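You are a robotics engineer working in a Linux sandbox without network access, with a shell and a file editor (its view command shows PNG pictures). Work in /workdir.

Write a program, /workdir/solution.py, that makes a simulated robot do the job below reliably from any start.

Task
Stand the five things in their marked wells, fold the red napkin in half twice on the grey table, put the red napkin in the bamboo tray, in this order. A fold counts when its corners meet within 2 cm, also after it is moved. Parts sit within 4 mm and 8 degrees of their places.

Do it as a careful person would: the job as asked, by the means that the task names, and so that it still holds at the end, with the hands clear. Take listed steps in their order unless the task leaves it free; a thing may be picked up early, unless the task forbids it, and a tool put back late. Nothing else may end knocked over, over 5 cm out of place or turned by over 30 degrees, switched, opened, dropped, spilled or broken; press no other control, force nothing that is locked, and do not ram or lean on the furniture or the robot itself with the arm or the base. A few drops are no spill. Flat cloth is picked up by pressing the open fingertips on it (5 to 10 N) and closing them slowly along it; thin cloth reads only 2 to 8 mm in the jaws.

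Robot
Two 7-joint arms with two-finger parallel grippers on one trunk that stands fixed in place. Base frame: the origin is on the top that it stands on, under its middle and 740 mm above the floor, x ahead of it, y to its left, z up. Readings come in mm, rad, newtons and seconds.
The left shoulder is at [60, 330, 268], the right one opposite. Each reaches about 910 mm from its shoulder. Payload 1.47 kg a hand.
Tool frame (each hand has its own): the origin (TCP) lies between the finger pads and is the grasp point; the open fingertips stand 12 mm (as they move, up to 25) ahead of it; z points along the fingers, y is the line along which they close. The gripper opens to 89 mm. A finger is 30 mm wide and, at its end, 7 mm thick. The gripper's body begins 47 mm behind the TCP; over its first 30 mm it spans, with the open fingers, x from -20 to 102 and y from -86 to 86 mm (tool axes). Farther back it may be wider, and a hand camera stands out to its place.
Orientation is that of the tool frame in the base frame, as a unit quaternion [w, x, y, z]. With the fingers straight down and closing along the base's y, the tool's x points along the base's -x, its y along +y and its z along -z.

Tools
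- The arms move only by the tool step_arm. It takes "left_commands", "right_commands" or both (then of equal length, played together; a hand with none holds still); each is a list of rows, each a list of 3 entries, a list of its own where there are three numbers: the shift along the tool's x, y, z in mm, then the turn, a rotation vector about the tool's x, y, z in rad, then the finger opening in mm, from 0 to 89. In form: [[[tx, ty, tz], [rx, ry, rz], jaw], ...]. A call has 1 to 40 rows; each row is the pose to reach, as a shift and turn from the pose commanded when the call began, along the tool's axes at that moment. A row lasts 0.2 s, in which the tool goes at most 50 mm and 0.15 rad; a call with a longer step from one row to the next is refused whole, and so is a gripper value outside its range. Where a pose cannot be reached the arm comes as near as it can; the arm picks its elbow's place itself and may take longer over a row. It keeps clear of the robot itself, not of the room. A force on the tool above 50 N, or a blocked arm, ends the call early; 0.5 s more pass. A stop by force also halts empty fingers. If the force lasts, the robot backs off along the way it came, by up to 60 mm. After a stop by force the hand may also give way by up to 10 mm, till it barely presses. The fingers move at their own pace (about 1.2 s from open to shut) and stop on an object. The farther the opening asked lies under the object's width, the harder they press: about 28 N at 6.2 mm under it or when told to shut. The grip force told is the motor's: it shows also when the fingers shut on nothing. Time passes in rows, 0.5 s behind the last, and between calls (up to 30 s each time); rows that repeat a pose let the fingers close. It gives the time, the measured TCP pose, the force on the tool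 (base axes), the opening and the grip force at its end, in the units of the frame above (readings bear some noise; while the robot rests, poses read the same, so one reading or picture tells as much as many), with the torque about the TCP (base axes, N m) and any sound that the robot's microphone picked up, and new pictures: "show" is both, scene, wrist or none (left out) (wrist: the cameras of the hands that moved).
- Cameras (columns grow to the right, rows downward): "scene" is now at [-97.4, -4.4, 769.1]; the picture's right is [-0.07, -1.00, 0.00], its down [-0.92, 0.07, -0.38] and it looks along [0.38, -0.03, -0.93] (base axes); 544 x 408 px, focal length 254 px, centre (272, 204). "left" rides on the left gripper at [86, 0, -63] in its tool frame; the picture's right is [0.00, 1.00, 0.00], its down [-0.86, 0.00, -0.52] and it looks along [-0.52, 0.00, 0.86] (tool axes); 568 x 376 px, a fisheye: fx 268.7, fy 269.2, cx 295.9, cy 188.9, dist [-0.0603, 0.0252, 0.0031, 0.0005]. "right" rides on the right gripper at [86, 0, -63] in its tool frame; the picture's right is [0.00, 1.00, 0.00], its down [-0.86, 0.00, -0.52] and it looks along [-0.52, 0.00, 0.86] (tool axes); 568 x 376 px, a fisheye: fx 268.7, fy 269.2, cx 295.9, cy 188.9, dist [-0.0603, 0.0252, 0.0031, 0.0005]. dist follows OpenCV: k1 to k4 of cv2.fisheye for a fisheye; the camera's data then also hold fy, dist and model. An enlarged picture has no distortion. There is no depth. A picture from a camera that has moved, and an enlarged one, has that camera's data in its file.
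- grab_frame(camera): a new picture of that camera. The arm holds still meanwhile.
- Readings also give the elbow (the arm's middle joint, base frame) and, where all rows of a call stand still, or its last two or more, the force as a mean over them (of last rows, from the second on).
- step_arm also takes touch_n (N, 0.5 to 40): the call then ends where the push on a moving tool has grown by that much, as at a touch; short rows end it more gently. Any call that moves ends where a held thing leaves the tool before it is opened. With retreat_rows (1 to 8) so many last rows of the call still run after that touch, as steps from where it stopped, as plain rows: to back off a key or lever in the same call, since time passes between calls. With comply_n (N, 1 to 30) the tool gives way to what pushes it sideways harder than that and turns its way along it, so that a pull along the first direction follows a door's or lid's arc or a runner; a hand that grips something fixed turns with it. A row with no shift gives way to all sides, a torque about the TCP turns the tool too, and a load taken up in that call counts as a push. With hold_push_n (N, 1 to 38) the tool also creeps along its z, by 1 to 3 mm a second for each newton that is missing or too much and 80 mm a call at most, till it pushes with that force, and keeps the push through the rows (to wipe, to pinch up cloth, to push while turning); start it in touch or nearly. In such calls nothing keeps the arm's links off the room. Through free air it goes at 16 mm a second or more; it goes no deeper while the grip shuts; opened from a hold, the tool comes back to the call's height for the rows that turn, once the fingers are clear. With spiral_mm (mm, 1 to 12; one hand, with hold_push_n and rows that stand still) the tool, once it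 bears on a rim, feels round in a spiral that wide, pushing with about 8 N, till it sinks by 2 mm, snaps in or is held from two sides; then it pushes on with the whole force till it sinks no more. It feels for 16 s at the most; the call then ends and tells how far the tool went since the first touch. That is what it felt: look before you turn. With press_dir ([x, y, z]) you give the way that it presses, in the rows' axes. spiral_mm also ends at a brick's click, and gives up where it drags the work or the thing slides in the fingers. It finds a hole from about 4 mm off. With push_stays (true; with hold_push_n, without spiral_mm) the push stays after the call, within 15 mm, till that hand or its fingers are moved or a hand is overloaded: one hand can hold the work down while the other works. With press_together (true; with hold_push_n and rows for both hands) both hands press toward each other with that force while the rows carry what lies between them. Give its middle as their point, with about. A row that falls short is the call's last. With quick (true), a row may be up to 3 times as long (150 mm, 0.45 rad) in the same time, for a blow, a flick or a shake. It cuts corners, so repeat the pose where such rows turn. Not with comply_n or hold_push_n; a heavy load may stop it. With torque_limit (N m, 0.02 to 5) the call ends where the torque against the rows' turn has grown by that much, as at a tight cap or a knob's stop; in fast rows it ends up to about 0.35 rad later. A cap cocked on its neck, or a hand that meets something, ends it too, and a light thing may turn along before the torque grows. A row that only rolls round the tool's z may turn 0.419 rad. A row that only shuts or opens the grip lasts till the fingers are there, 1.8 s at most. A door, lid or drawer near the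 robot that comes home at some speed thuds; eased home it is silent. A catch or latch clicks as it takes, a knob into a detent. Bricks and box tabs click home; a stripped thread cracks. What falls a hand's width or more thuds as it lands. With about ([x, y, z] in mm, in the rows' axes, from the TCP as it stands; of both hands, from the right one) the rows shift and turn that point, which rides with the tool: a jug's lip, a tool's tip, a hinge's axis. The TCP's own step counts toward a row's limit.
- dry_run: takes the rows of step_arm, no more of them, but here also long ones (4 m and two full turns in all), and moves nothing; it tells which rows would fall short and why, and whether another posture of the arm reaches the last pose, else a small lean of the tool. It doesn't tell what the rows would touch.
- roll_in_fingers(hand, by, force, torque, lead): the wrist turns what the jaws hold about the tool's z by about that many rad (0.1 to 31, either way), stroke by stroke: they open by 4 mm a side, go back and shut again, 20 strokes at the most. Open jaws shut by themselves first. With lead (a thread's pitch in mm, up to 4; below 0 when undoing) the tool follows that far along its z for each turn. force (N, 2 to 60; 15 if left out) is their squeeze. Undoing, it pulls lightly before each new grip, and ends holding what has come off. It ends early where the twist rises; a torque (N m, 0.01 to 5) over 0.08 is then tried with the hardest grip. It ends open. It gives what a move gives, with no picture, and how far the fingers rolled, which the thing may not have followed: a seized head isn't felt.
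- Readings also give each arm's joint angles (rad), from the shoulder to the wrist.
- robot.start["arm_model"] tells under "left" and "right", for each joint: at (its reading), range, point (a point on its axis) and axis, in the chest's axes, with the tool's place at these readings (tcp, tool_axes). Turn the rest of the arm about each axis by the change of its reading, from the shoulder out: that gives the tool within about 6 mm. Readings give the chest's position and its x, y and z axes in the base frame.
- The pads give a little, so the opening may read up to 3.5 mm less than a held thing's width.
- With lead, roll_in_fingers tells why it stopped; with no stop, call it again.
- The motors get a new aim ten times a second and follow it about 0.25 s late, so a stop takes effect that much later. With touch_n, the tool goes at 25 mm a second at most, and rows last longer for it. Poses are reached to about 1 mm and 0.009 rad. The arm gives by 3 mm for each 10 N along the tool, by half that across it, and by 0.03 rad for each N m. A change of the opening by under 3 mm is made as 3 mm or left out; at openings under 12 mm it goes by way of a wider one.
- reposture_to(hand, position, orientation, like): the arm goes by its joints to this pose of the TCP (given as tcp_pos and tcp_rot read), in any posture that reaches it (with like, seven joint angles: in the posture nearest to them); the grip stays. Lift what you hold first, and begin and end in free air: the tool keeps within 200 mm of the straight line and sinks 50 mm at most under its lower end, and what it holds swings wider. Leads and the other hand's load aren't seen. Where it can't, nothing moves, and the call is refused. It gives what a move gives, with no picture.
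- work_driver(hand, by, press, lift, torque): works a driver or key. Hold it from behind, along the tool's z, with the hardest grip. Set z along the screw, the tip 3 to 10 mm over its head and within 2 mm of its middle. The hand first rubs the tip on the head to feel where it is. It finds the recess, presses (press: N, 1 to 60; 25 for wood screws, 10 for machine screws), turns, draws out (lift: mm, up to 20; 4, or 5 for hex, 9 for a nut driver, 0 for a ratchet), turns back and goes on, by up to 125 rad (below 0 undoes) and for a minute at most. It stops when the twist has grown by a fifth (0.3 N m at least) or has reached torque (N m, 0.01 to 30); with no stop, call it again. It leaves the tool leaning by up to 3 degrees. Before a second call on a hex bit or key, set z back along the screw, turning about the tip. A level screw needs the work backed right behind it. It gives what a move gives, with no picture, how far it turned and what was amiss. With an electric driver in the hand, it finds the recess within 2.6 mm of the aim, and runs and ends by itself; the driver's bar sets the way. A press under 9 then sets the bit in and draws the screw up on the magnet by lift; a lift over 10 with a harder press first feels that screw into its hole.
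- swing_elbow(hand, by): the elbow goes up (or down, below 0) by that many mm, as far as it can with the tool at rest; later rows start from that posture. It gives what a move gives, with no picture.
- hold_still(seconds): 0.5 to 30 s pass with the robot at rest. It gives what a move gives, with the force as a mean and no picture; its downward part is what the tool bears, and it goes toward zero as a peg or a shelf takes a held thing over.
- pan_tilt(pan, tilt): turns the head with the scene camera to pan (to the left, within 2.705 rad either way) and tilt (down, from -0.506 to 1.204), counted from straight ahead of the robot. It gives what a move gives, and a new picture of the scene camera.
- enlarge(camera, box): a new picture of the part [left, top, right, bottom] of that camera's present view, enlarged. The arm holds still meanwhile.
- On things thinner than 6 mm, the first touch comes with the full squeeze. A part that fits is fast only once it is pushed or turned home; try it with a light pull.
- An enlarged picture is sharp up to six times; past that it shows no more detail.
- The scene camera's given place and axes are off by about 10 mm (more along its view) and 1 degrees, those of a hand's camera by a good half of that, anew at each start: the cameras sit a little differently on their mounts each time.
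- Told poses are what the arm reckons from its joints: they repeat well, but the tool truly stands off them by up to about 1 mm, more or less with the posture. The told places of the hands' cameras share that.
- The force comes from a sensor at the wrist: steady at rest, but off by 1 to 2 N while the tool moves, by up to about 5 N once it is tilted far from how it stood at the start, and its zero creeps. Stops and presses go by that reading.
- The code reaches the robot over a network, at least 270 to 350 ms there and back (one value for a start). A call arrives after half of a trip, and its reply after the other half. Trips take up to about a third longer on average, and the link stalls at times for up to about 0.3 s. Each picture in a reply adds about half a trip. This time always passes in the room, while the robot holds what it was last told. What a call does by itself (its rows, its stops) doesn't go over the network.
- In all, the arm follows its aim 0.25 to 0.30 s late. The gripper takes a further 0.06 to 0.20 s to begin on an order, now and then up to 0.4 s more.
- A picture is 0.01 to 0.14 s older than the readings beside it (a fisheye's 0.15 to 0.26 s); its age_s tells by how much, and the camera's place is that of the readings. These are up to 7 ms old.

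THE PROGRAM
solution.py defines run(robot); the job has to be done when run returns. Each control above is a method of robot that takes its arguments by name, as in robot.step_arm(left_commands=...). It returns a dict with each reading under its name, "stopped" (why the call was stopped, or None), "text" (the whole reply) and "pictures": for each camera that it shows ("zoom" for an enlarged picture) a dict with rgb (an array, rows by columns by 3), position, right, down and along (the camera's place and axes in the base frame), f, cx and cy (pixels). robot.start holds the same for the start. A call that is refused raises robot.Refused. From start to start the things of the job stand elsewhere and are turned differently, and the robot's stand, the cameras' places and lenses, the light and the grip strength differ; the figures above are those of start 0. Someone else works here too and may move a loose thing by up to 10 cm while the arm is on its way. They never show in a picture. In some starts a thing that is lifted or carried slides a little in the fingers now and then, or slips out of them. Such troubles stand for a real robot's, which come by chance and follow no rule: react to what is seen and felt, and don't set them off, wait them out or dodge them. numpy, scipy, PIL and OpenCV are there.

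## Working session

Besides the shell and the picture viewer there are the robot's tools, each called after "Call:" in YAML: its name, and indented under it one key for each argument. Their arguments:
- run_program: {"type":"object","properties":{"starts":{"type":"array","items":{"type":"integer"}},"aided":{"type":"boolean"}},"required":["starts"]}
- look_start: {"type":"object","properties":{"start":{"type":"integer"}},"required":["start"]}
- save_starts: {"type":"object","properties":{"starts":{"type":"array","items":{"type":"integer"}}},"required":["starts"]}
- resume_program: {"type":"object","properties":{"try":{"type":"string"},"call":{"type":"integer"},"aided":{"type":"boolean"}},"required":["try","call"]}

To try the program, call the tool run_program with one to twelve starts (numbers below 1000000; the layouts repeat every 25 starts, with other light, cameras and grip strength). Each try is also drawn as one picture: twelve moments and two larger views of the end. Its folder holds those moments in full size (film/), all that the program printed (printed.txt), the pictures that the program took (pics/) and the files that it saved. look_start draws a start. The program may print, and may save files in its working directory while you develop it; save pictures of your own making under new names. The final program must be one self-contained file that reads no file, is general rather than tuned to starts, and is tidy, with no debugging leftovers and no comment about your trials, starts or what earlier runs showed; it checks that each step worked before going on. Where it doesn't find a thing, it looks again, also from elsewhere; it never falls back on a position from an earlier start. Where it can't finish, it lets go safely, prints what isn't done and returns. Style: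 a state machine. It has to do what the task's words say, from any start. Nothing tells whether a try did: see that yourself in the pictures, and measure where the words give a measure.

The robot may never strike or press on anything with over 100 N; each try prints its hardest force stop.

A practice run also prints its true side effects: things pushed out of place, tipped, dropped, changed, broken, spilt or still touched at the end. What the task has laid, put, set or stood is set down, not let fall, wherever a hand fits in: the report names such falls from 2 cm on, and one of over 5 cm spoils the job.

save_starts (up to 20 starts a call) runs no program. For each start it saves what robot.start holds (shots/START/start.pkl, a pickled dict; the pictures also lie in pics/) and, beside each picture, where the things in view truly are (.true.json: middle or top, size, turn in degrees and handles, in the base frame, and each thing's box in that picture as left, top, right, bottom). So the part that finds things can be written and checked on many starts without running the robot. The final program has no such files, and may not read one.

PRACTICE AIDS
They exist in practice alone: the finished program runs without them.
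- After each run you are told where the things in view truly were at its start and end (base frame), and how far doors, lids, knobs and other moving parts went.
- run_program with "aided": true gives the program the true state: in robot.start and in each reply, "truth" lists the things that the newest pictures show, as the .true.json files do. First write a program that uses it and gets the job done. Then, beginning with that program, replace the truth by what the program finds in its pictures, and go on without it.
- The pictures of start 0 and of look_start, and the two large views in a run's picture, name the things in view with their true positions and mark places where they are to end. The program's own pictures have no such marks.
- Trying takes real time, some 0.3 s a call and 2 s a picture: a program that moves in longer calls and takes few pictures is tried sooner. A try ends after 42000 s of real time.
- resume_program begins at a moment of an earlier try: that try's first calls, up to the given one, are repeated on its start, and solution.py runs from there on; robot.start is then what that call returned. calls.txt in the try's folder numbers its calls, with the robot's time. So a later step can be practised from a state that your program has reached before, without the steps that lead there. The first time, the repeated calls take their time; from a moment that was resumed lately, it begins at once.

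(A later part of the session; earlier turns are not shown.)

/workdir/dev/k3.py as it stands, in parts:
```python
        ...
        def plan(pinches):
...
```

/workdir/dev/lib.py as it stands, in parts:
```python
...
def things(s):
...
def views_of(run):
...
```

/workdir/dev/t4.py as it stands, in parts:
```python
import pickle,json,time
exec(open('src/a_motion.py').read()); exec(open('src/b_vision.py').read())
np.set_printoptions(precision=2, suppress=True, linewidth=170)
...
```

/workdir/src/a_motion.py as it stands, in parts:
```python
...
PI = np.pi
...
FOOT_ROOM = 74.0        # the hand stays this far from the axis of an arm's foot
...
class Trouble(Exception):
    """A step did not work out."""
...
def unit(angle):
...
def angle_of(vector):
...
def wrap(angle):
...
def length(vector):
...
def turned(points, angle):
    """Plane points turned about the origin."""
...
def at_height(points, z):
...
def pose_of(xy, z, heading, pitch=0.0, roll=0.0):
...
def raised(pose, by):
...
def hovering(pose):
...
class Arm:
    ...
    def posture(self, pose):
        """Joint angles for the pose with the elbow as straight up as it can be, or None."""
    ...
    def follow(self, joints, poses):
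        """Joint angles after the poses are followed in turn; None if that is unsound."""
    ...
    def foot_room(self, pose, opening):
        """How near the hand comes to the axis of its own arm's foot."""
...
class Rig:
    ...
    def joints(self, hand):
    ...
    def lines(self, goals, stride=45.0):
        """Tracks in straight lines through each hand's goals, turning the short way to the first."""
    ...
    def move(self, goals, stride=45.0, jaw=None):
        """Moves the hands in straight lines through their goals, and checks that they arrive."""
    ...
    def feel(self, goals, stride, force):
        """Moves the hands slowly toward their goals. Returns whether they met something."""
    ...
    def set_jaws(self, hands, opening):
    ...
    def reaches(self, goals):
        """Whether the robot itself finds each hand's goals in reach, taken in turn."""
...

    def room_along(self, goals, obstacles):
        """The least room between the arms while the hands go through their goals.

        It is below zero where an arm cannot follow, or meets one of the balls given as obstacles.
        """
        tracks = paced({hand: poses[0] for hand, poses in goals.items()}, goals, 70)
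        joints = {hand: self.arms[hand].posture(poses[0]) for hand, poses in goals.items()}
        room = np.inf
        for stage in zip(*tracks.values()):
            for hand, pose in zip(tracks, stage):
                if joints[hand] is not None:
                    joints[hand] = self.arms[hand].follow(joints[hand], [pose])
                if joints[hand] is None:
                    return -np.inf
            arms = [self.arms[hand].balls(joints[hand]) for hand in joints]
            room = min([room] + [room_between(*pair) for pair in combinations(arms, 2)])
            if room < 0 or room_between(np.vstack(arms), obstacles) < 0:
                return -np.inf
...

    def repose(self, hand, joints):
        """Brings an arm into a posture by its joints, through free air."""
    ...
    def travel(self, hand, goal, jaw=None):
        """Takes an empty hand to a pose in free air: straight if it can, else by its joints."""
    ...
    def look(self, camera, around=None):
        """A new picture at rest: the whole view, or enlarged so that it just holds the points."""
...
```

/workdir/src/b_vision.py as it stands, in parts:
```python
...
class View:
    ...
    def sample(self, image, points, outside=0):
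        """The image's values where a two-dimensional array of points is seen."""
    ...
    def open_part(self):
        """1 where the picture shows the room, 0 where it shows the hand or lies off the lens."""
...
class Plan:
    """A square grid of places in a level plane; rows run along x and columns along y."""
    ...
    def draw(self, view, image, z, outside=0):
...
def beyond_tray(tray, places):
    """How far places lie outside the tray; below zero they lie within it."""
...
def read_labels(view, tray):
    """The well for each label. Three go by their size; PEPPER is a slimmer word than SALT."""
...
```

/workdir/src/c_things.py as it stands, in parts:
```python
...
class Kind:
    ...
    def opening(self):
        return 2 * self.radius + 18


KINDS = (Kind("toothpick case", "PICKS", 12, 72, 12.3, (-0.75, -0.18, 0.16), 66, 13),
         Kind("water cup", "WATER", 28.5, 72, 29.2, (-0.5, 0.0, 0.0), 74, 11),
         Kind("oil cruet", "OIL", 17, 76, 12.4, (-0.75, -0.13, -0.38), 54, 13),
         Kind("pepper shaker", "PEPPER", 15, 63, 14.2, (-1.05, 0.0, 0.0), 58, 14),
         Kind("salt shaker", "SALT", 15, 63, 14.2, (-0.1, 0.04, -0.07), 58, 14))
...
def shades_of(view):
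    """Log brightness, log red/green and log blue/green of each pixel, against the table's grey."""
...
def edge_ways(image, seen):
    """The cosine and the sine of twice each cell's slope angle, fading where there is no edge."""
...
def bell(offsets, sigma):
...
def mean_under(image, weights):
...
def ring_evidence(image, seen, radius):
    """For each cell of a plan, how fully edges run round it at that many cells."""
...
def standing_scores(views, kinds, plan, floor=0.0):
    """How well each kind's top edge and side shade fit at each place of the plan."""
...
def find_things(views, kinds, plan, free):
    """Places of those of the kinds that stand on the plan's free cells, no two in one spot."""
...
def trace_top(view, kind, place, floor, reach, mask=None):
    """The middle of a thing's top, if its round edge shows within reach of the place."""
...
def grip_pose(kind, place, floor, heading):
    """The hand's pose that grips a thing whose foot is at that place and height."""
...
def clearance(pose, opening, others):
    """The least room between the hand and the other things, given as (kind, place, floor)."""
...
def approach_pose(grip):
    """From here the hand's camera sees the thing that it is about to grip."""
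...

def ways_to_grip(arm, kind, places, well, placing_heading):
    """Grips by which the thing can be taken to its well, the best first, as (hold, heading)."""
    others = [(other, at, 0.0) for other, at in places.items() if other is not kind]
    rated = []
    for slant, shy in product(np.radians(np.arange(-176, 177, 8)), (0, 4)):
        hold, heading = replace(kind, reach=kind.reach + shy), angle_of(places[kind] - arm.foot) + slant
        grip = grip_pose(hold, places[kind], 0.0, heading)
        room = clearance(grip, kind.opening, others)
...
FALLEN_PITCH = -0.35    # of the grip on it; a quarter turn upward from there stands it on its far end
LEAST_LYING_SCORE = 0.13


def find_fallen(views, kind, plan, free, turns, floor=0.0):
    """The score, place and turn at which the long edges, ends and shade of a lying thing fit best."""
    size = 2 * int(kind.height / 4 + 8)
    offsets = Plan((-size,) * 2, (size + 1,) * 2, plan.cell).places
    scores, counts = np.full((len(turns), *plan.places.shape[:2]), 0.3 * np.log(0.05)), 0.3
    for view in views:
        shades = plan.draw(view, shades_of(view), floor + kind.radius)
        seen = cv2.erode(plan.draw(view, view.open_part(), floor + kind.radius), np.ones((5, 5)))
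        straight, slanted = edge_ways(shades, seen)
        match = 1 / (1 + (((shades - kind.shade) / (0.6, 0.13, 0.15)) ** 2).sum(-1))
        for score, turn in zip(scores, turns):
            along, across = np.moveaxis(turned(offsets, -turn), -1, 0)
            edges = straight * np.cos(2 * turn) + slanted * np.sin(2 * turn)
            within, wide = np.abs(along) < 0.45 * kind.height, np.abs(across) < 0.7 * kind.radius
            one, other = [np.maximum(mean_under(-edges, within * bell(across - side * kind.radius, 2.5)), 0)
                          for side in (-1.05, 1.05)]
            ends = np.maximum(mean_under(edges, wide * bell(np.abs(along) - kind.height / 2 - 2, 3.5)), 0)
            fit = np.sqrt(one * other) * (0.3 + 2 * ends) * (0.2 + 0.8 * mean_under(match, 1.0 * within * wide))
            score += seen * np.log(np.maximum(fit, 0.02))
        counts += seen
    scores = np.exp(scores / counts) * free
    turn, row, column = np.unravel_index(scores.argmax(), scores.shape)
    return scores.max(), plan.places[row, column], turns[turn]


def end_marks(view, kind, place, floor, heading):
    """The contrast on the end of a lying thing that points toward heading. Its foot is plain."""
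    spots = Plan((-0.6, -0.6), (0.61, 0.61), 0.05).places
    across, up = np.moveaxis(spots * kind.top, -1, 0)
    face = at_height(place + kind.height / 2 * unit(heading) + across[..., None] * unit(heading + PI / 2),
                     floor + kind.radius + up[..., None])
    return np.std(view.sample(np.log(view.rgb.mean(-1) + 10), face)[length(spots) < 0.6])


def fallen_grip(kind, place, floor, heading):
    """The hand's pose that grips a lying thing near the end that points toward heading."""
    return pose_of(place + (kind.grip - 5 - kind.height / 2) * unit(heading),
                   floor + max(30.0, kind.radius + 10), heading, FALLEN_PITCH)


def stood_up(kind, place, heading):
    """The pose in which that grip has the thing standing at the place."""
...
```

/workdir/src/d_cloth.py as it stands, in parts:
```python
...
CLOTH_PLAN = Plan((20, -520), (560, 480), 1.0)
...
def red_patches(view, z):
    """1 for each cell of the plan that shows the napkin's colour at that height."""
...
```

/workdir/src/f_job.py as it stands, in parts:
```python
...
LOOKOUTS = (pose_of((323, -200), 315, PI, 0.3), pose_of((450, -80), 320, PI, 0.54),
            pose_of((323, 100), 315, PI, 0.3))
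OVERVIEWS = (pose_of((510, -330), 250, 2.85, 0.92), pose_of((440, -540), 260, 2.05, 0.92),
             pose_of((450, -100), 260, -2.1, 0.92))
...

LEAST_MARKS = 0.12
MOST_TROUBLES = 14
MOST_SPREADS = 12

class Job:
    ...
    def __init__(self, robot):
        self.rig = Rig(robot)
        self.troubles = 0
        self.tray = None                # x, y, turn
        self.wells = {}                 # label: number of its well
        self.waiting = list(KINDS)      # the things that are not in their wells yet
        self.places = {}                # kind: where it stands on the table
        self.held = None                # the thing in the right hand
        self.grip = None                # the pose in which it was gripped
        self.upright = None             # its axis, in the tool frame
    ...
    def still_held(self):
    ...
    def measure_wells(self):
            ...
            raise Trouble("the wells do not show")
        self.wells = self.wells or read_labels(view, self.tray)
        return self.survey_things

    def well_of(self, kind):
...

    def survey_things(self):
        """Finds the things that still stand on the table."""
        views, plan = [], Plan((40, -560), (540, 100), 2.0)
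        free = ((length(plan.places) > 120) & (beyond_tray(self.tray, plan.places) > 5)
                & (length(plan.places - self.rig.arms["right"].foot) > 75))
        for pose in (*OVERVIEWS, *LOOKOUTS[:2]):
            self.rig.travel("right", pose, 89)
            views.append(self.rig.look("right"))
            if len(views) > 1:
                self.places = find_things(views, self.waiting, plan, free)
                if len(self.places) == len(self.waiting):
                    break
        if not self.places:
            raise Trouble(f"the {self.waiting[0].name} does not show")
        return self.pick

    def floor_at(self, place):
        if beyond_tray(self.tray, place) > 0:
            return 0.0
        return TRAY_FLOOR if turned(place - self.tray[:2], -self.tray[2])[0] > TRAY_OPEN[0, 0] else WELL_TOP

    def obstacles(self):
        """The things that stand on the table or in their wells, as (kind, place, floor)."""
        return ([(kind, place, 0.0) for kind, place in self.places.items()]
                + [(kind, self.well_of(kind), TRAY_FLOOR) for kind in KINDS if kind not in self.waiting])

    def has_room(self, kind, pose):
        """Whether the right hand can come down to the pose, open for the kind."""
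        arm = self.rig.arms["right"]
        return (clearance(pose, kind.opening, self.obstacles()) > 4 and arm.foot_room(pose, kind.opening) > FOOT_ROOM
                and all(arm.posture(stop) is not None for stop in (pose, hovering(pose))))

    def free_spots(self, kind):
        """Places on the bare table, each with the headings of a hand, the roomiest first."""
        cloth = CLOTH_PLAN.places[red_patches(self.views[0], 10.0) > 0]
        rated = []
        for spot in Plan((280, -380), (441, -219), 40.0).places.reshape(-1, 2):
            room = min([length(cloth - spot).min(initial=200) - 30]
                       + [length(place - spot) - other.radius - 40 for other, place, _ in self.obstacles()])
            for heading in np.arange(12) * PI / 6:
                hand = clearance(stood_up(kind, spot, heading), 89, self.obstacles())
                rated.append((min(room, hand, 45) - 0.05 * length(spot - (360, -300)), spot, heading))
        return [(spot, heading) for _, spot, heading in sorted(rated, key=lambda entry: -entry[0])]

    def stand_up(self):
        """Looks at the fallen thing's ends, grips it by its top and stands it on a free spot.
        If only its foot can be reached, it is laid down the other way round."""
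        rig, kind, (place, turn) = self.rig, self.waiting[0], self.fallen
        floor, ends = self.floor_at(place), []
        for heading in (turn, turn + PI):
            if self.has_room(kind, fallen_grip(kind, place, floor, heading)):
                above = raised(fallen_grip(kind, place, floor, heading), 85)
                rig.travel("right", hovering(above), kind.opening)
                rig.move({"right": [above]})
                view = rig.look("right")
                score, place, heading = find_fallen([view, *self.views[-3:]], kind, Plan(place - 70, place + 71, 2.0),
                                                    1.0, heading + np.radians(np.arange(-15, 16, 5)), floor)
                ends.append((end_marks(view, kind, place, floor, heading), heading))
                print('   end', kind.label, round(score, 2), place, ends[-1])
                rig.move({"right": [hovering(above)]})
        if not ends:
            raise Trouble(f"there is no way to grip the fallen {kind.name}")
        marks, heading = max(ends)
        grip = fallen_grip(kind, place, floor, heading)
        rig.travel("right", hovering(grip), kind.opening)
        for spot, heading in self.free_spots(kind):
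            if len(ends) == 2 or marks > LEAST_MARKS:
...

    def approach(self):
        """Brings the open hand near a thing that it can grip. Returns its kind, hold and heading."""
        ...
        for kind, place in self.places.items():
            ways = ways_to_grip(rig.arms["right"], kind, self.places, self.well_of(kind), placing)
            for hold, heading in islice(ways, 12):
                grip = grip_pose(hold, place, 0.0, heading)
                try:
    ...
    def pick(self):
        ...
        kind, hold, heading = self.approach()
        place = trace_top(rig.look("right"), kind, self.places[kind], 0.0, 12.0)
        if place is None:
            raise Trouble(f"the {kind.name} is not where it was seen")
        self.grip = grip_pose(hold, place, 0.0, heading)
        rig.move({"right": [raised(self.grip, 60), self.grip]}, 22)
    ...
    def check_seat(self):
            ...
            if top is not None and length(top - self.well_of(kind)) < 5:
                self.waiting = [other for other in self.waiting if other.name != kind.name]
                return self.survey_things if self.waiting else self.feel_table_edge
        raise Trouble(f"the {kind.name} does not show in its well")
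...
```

View /workdir/pics/a.png

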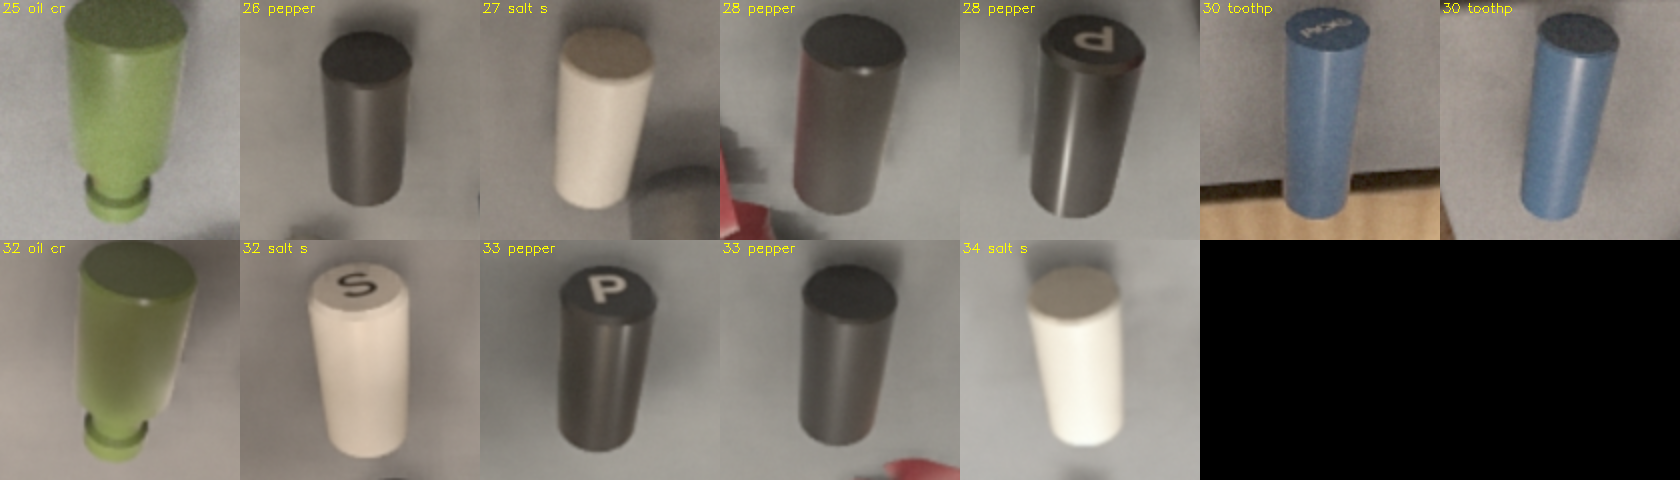

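```bash
cd /workdir && python3 - <<'EOF'
p='src/c_things.py'; s=open(p).read()
old=s[s.index('def find_fallen'):s.index('def fallen_grip')]
s=s.replace(old,'''def find_fallen(views, kind, plan, free, turns, floor=0.0):
    """The score, place and turn at which the long edges, ends and shade of a lying thing fit best."""
    size = 2 * int(kind.height / 4 + 8)
    offsets = Plan((-size,) * 2, (size + 1,) * 2, plan.cell).places
    scores, counts = np.full((len(turns), *plan.places.shape[:2]), 0.3 * np.log(0.05)), 0.3
    for view in views:
        shades = shades_of(view)
        flank, back = [plan.draw(view, shades, floor + share * kind.radius) for share in (1.0, 1.85)]
        seen = cv2.erode(plan.draw(view, view.open_part(), floor + kind.radius), np.ones((5, 5)))
        edges = np.array([edge_ways(flank, seen), edge_ways(back, seen)])
        match = 1 / (1 + (((flank - kind.shade) / (0.6, 0.13, 0.15)) ** 2).sum(-1))
        for score, turn in zip(scores, turns):
            along, across = np.moveaxis(turned(offsets, -turn), -1, 0)
            on_flank, on_back = np.tensordot(edges, unit(2 * turn), (1, 0))
            within, wide = np.abs(along) < 0.45 * kind.height, np.abs(across) < 0.7 * kind.radius
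            one, other = [np.maximum(mean_under(-on_flank, within * bell(across - side * kind.radius, 2.5)), 0)
                          for side in (-1.05, 1.05)]
            ends = np.maximum(mean_under(on_back, wide * bell(np.abs(along) - kind.height / 2, 2.5)), 0)
            fit = np.sqrt(one * other) * (0.3 + 2 * ends) * (0.2 + 0.8 * mean_under(match, 1.0 * within * wide))
            score += seen * np.log(np.maximum(fit, 0.02))
        counts += seen
    scores = np.exp(scores / counts) * free
    turn, row, column = np.unravel_index(scores.argmax(), scores.shape)
    return scores.max(), plan.places[row, column], turns[turn]


def end_marks(view, kind, place, floor, heading):
    """The contrast on the end of a lying thing that points toward heading. Its foot is plain."""
    spots = Plan((-kind.radius - 12,) * 2, (kind.radius + 12.5,) * 2, 1.0).places
    face = view.sample(np.log(view.rgb + 10), at_height(
        place + kind.height / 2 * unit(heading) + spots[..., :1] * unit(heading + PI / 2),
        floor + kind.radius + spots[..., 1:]))
    rim = np.maximum(*[ring_evidence(2 * face, 1.0, radius) for radius in (kind.top, kind.radius)])
    middle = spots.reshape(-1, 2)[np.argmax(rim * (length(spots) < 8))]
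    return face.mean(-1)[length(spots - middle) < 0.65 * kind.top].std()


''')
open(p,'w').write(s)
EOF
cat > dev/t26.py <<'EOF'
exec(open('dev/lib.py').read())
K={k.name:k for k in KINDS}
W=Plan((40,-560),(540,420),2.0); plan=Plan((40,-560),(540,100),2.0)
def truth_of(ds):
    T={}
    for d in ds:
        for t in d['truth']:
            if t['name'] in K: T[K[t['name']]]=t
    return T
for s in range(25,35):
    V=views_of(f'056_start{s}'); tray=np.array([300.5,things(s)['bamboo tray']['centre'][1] if 'bamboo tray' in things(s) else 270,0])
    free=((length(plan.places)>120)&(beyond_tray(tray,plan.places)>5)&(length(plan.places-ARMS['right'].foot)>75))
    i=0
    while i<len(V):
        d=V[i]
        if d['tag'] in('before','fallen'):
            ds=V[i:i+6]; i+=6; vs=[view(x) for x in ds]; T=truth_of(ds); out=[]
            for n in (3,5):
                pl=find_things(vs[:n],KINDS,plan,free); sc=standing_scores(vs[:n],KINDS,plan)
                for k in KINDS:
                    c=np.array(T[k]['centre'][:2]); at=sc[k][length(plan.places-c)<4].max()
                    if T[k]['tilt']<20 and (k not in pl or length(pl[k]-c)>6 or at<0.2): out.append(f"n{n} {k.label} at {at:.2f} got {pl.get(k)} true {c}")
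                    if 45<T[k]['tilt']<135 and k in pl: out.append(f"n{n} LYING {k.label} stands {sc[k][length(plan.places-pl[k])<1].max():.2f} {pl[k]-c}")
            for k in KINDS:
                if 45<T[k]['tilt']<135:
                    r=find_fallen(vs[:5],k,W,1.0,np.radians(np.arange(0,180,12))); last=r,k,vs
                    out.append(f"fallen {k.label} {r[0]:.2f} err {r[1]-T[k]['centre'][:2]}")
            print(s,d['tag'],' | '.join(out))
        elif d['tag']=='stand_up':
            i+=1; (sc,p,t),k,vs=last; v=view(d); h=angle_of(d['hand'][1][:,0]); c=truth_of([d]).get(k,{'centre':[0,0]})['centre'][:2]
            r=find_fallen([v],k,Plan(p-70,p+71,2.0),1.0,h+np.radians(np.arange(-20,21,5)))
            print(f'     end {k.label} {r[0]:.2f} err {r[1]-c} turn {r[2]-h:.2f} marks {end_marks(v,k,r[1],0,r[2]):.2f}')
        else: i+=1
EOF
python3 dev/t26.py
```

```text
25 before 
25 fallen n3 LYING OIL stands 0.19 [-186.  386.] | fallen PICKS 0.19 err [-2. -3.] | fallen OIL 0.22 err [ 0. -2.]
     end OIL 0.20 err [ 0. -2.] turn 0.00 marks 0.04
26 before 
26 fallen fallen PEPPER 0.29 err [ 0. -2.]
     end PEPPER 0.35 err [-2.  0.] turn 0.00 marks 0.06
27 before 
27 fallen n3 LYING SALT stands 0.21 [-101.  503.] | fallen SALT 0.51 err [ 3. -1.]
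     end SALT 0.29 err [1. 1.] turn -0.09 marks 0.04
28 before 
28 fallen fallen PEPPER 0.27 err [-1. -3.]
     end PEPPER 0.30 err [ 1. -1.] turn -0.09 marks 0.05
     end PEPPER 0.26 err [ 1. -1.] turn -0.09 marks 0.40
29 before 
30 before 
30 fallen fallen PICKS 0.25 err [2. 0.]
     end PICKS 0.21 err [0. 0.] turn -0.09 marks 0.21
     end PICKS 0.22 err [0. 2.] turn -0.09 marks 0.06
30 fallen n5 PEPPER at 0.34 got [ 180. -310.] true [ 179. -304.] | fallen OIL 0.21 err [ 1. -4.]
31 before 
32 before 
32 fallen n3 LYING OIL stands 0.18 [-149.  329.] | fallen OIL 0.20 err [ 1. -1.]
     end OIL 0.21 err [ 1. -1.] turn -0.09 marks 0.03
32 fallen n3 LYING OIL stands 0.19 [-209.  308.] | n3 LYING SALT stands 0.18 [-68. 384.] | fallen OIL 0.18 err [-1.  0.] | fallen SALT 0.38 err [ 0. -2.]
     end SALT 0.29 err [ 2. -2.] turn 0.09 marks 0.33
33 before 
33 fallen fallen PEPPER 0.37 err [ 1. -1.]
     end PEPPER 0.30 err [ 1. -1.] turn 0.00 marks 0.45
     end PEPPER 0.35 err [1. 1.] turn -0.09 marks 0.05
34 before 
34 fallen n3 LYING SALT stands 0.21 [-126.  492.] | fallen SALT 0.49 err [ 0. -2.]
     end SALT 0.28 err [0. 0.] turn 0.09 marks 0.03
```

```bash
cd /workdir && python3 - <<'EOF'
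p='src/c_things.py'; s=open(p).read()
old=s[s.index('def fallen_grip'):s.index('def stood_up')]
s=s.replace(old,'''def fallen_grip(kind, place, floor, heading, pitch=FALLEN_PITCH):
    """The hand's pose that grips a lying thing near the end that points toward heading."""
    return pose_of(place + (kind.grip - 5 - kind.height / 2 - 15 * (pitch - FALLEN_PITCH)) * unit(heading),
                   floor + max(30.0, kind.radius + 10), heading, pitch)


''')
s=s.replace("LEAST_LYING_SCORE = 0.13\n","LEAST_LYING_SCORE = 0.14\nLEAST_MARKS = 0.12      # the contrast on a thing's top\n")
s=s.replace("return 2 * self.radius + 18","return 2 * self.radius + 20")
open(p,'w').write(s)

p='src/f_job.py'; s=open(p).read()
s=s.replace("LEAST_MARKS = 0.12\n","")
s=s.replace('''        self.held = None                # the thing''','''        self.in_doubt = False           # whether a thing may have fallen
        self.fallen = None              # kind, place, turn
        self.cloth = None               # places that the napkin covers meanwhile
        self.held = None                # the thing''')
s=s.replace('''        self.held = None
        if any(holds_cloth''','''        self.held, self.in_doubt = None, True
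        if any(holds_cloth''')
s=s.replace('''        self.wells = self.wells or read_labels(view, self.tray)
''','''        self.wells = self.wells or read_labels(view, self.tray)
        self.waiting.sort(key=lambda kind: WELL_ORDER.index(self.wells[kind.label]))
''')
s=s.replace("MOST_TROUBLES = 14","WELL_ORDER = (3, 4, 2, 1, 0)    # in which the fingers have room beside the filled wells\nMOST_TROUBLES = 14")
old=s[s.index('    def survey_things'):s.index('    def floor_at')]
s=s.replace(old,'''    def survey_things(self):
        """Finds the things that are still to be placed. In doubt it looks farther, and for fallen ones too."""
        views, plan = [], Plan((40, -560), (540, 440 if self.in_doubt else 60), 2.0)
        free = np.all([length(plan.places - post) > radius for post, radius in (
            ((0, 0), 120), *[(arm.foot, 75) for arm in self.rig.arms.values()],
            *[(self.well_of(kind), 38) for kind in KINDS if kind not in self.waiting])], axis=0)
        for pose in OVERVIEWS + LOOKOUTS * self.in_doubt:
            self.rig.travel("right", pose, 89)
            views.append(self.rig.look("right"))
        self.places = find_things(views, self.waiting, plan, free)
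        missing = [kind for kind in self.waiting if kind not in self.places]
        if not self.in_doubt:
            self.in_doubt = bool(missing)
            return self.survey_things if missing else self.pick
        lying = {kind: find_fallen(views, kind, plan, free, np.radians(np.arange(0, 180, 12)))
                 for kind in missing or self.waiting[:1]}
        kind = max(lying, key=lambda kind: lying[kind][0])
        if lying[kind][0] > LEAST_LYING_SCORE + 0.04 * (not missing):
            self.places.pop(kind, None)
            self.fallen, self.cloth = (kind, *lying[kind][1:]), CLOTH_PLAN.places[red_patches(views[-2], 10.0) > 0]
            return self.stand_up
        if not self.places:
            raise Trouble(f"the {kind.name} does not show")
        return self.pick

''')
old=s[s.index('    def has_room'):s.index('    def approach(self)')]
s=s.replace(old,'''    def has_room(self, kind, pose):
        """Whether the right hand can come down to the pose, open for the kind."""
        arm = self.rig.arms["right"]
        return (clearance(pose, kind.opening, self.obstacles()) > 4 and arm.foot_room(pose, kind.opening) > FOOT_ROOM
                and all(arm.posture(stop) is not None for stop in (pose, hovering(pose))))

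    def free_spots(self, kind):
        """Places on the bare table, each with a heading for the hand, the roomiest first."""
        rated = []
        for spot in Plan((280, -380), (441, -219), 40.0).places.reshape(-1, 2):
            room = min([length(self.cloth - spot).min(initial=200) - 30]
                       + [length(place - spot) - other.radius - 40 for other, place, _ in self.obstacles()])
            for heading in np.arange(12) * PI / 6:
                hand = clearance(stood_up(kind, spot, heading), 89, self.obstacles())
                rated.append((min(room, hand, 45) - 0.05 * length(spot - (360, -300)), spot, heading))
        return [(spot, heading) for _, spot, heading in sorted(rated, key=lambda entry: -entry[0])]

    def grip_for_fallen(self):
        """Looks at the fallen thing's ends. Returns a grip, and whether that is the one to stand it up by."""
        rig, (kind, place, turn) = self.rig, self.fallen
        floor, ways = self.floor_at(place), []
        for pitch, heading in product((FALLEN_PITCH, 0.1, 0.5), (turn, turn + PI)):
            grip = fallen_grip(kind, place, floor, heading, pitch)
            if not self.has_room(kind, grip) or ways and pitch != FALLEN_PITCH:
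                continue
            rig.travel("right", hovering(grip), kind.opening)
            rig.move({"right": [raised(grip, 85)]})
            view = rig.look("right")
            rig.move({"right": [hovering(grip)]})
            score, seen, heading = find_fallen([view], kind, Plan(place - 70, place + 71, 2.0), 1.0,
                                               heading + np.radians(np.arange(-20, 21, 5)), floor)
            if score < LEAST_LYING_SCORE or length(seen - place) > 15:
                raise Trouble(f"the fallen {kind.name} is not where it was seen")
            marks = end_marks(view, kind, seen, floor, heading) if pitch == FALLEN_PITCH else 0.0
            ways.append((marks, fallen_grip(kind, seen, floor, heading, pitch)))
        if not ways:
            raise Trouble(f"there is no way to grip the fallen {kind.name}")
        marks, grip = max(ways, key=lambda way: way[0])
        return grip, len(ways) == 2 or marks > LEAST_MARKS

    def way_to_free_spot(self, kind, grip, standing):
        """Poses that take a fallen thing to where it stands, or lies with both its ends in reach."""
        rig = self.rig
        for spot, heading in self.free_spots(kind):
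            heading = grip[3] + wrap(heading - grip[3])
            goal = stood_up(kind, spot, heading) if standing else fallen_grip(kind, spot, 0.0, heading, grip[4])
            later = [] if standing else [fallen_grip(kind, spot, 0.0, heading + turn) for turn in (0, PI)]
            way = [hovering(grip), hovering(goal), raised(goal, 16)]
            if all(self.has_room(kind, pose) for pose in (goal, *later)) and rig.can_follow("right", way):
                return way
        raise Trouble(f"there is no room for the fallen {kind.name}")

    def stand_up(self):
        """Stands the fallen thing on a free spot; if its top is out of reach, first lays it there."""
        rig, kind = self.rig, self.fallen[0]
        grip, standing = self.grip_for_fallen()
        rig.travel("right", hovering(grip), kind.opening)
        if not rig.can_follow("right", [grip]):
            rig.repose("right", rig.arms["right"].posture(hovering(grip)))
        way = self.way_to_free_spot(kind, grip, standing)
        rig.move({"right": [raised(grip, 30)]}, 25)
        rig.feel({"right": [grip]}, 4, 4)
        rig.set_jaws(["right"], 2 * kind.radius - 8)
        self.held, self.grip = kind, rig.pose("right")
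        if not self.still_held():
            raise Trouble(f"the {kind.name} is not in the fingers")
        rig.move({"right": way}, 30)
        rig.feel({"right": [raised(way[-1], -32)]}, 3, 3)
        rig.set_jaws(["right"], kind.opening)
        self.held, back = None, approach_pose(rig.pose("right"))
        rig.move({"right": [back, hovering(back)]}, 25)
        self.handlings += 1
        return self.survey_things if self.handlings < MOST_HANDLINGS else None

''')
s=s.replace('''        self.troubles = 0
''','''        self.troubles = 0
        self.handlings = 0              # of fallen things
''').replace("MOST_SPREADS = 12","MOST_HANDLINGS = 8\nMOST_SPREADS = 12")
s=s.replace('''                self.waiting = [other for other in self.waiting if other.name != kind.name]
''','''                self.waiting, self.in_doubt = [other for other in self.waiting if other.name != kind.name], False
''')
# floor for picking
s=s.replace('''            ways = ways_to_grip(rig.arms["right"], kind, self.places, self.well_of(kind), placing)
            for hold, heading in islice(ways, 12):
                grip = grip_pose(hold, place, 0.0, heading)''','''            others = [entry for entry in self.obstacles() if entry[0] is not kind]
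            ways = ways_to_grip(rig.arms["right"], kind, place, others, self.well_of(kind), placing)
            for hold, heading in islice(ways, 12):
                grip = grip_pose(hold, place, self.floor_at(place), heading)''')
s=s.replace('''        place = trace_top(rig.look("right"), kind, self.places[kind], 0.0, 12.0)''','''        floor = self.floor_at(self.places[kind])
        place = trace_top(rig.look("right"), kind, self.places[kind], floor, 10.0)''').replace("self.grip = grip_pose(hold, place, 0.0, heading)","self.grip = grip_pose(hold, place, floor, heading)")
open(p,'w').write(s)

p='src/c_things.py'; s=open(p).read()
s=s.replace('''def ways_to_grip(arm, kind, places, well, placing_heading):''','''def ways_to_grip(arm, kind, place, others, well, placing_heading):''').replace('''    others = [(other, at, 0.0) for other, at in places.items() if other is not kind]
''','').replace("angle_of(places[kind] - arm.foot)","angle_of(place - arm.foot)").replace("grip_pose(hold, places[kind], 0.0, heading)","grip_pose(hold, place, 0.0, heading)")
open(p,'w').write(s)

p='src/a_motion.py'; s=open(p).read()
s=s.replace('''    def room_along(self''','''    def can_follow(self, hand, goals):
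        """Whether an arm can take its hand through the goals from its present posture, and stay sound."""
        poses = self.lines({hand: goals})[hand]
        return self.arms[hand].follow(self.joints(hand), poses) is not None and self.reaches({hand: goals})

    def room_along(self''')
open(p,'w').write(s)
EOF
cat > dev/t27.py <<'EOF'
exec(open('dev/t26.py').read().split('for s in range')[0])
W=Plan((40,-560),(540,440),2.0)
free=np.all([length(W.places-p)>r for p,r in (((0,0),120),((60,330),75),((60,-330),75))],axis=0)
for s in range(25,35):
    V=[d for d in views_of(f'056_start{s}') if d['tag'] in('before','fallen')]
    for i in range(0,len(V),6):
        ds=V[i:i+6]; vs=[view(x) for x in ds]; T=truth_of(ds); pl=find_things(vs,KINDS,W,free); out=[]
        for k in KINDS:
            c=np.array(T[k]['centre'][:2]); up=T[k]['tilt']<20
            if up and (k not in pl or length(pl[k]-c)>6): out.append(f"{k.label} got {pl.get(k)} true {c}")
            if not up and k in pl: out.append(f"{k.label} tilt {T[k]['tilt']} stands {pl[k]}")
            if i==0 or not up:
                r=find_fallen(vs,k,W,free,np.radians(np.arange(0,180,12))); out.append(f"{k.label[:2]}{'' if up else '!'} {r[0]:.2f}")
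        print(s,' '.join(out))
EOF
python3 dev/t27.py
```

```text
25 PI 0.10 WA 0.17 OI 0.13 PE 0.17 SA 0.28
25 PI! 0.19 OI! 0.21
26 PI 0.10 WA 0.11 OI 0.09 PE 0.11 SA 0.21
26 PE! 0.27
27 PI 0.07 WA 0.10 OI 0.08 PE 0.08 SA 0.12
27 SA! 0.31
28 PI 0.08 WA 0.08 OI 0.10 PE 0.09 SA 0.11
28 PE! 0.25
29 PI 0.10 WA 0.10 OI 0.07 PE 0.10 SA 0.19
30 PI 0.10 WA 0.08 OI 0.08 PEPPER got [ 180. -310.] true [ 179. -304.] PE 0.08 SA 0.13
30 PI! 0.21 PEPPER got [ 180. -310.] true [ 179. -304.]
30 PICKS tilt 180 stands [ 404. -382.] PI! 0.09 OI! 0.19 PEPPER got [ 182. -310.] true [ 179. -304.]
31 PI 0.09 WA 0.11 OI 0.10 PE 0.14 SA 0.25
32 PI 0.09 WA 0.14 OI 0.07 PE 0.09 SA 0.18
32 OI! 0.21
32 OI! 0.18 SA! 0.30
33 PI 0.09 WA 0.13 OI 0.08 PE 0.18 SA 0.32
33 PE! 0.36
34 PI 0.07 WA 0.09 OI 0.07 PE 0.08 SA 0.14
34 SA! 0.43
```

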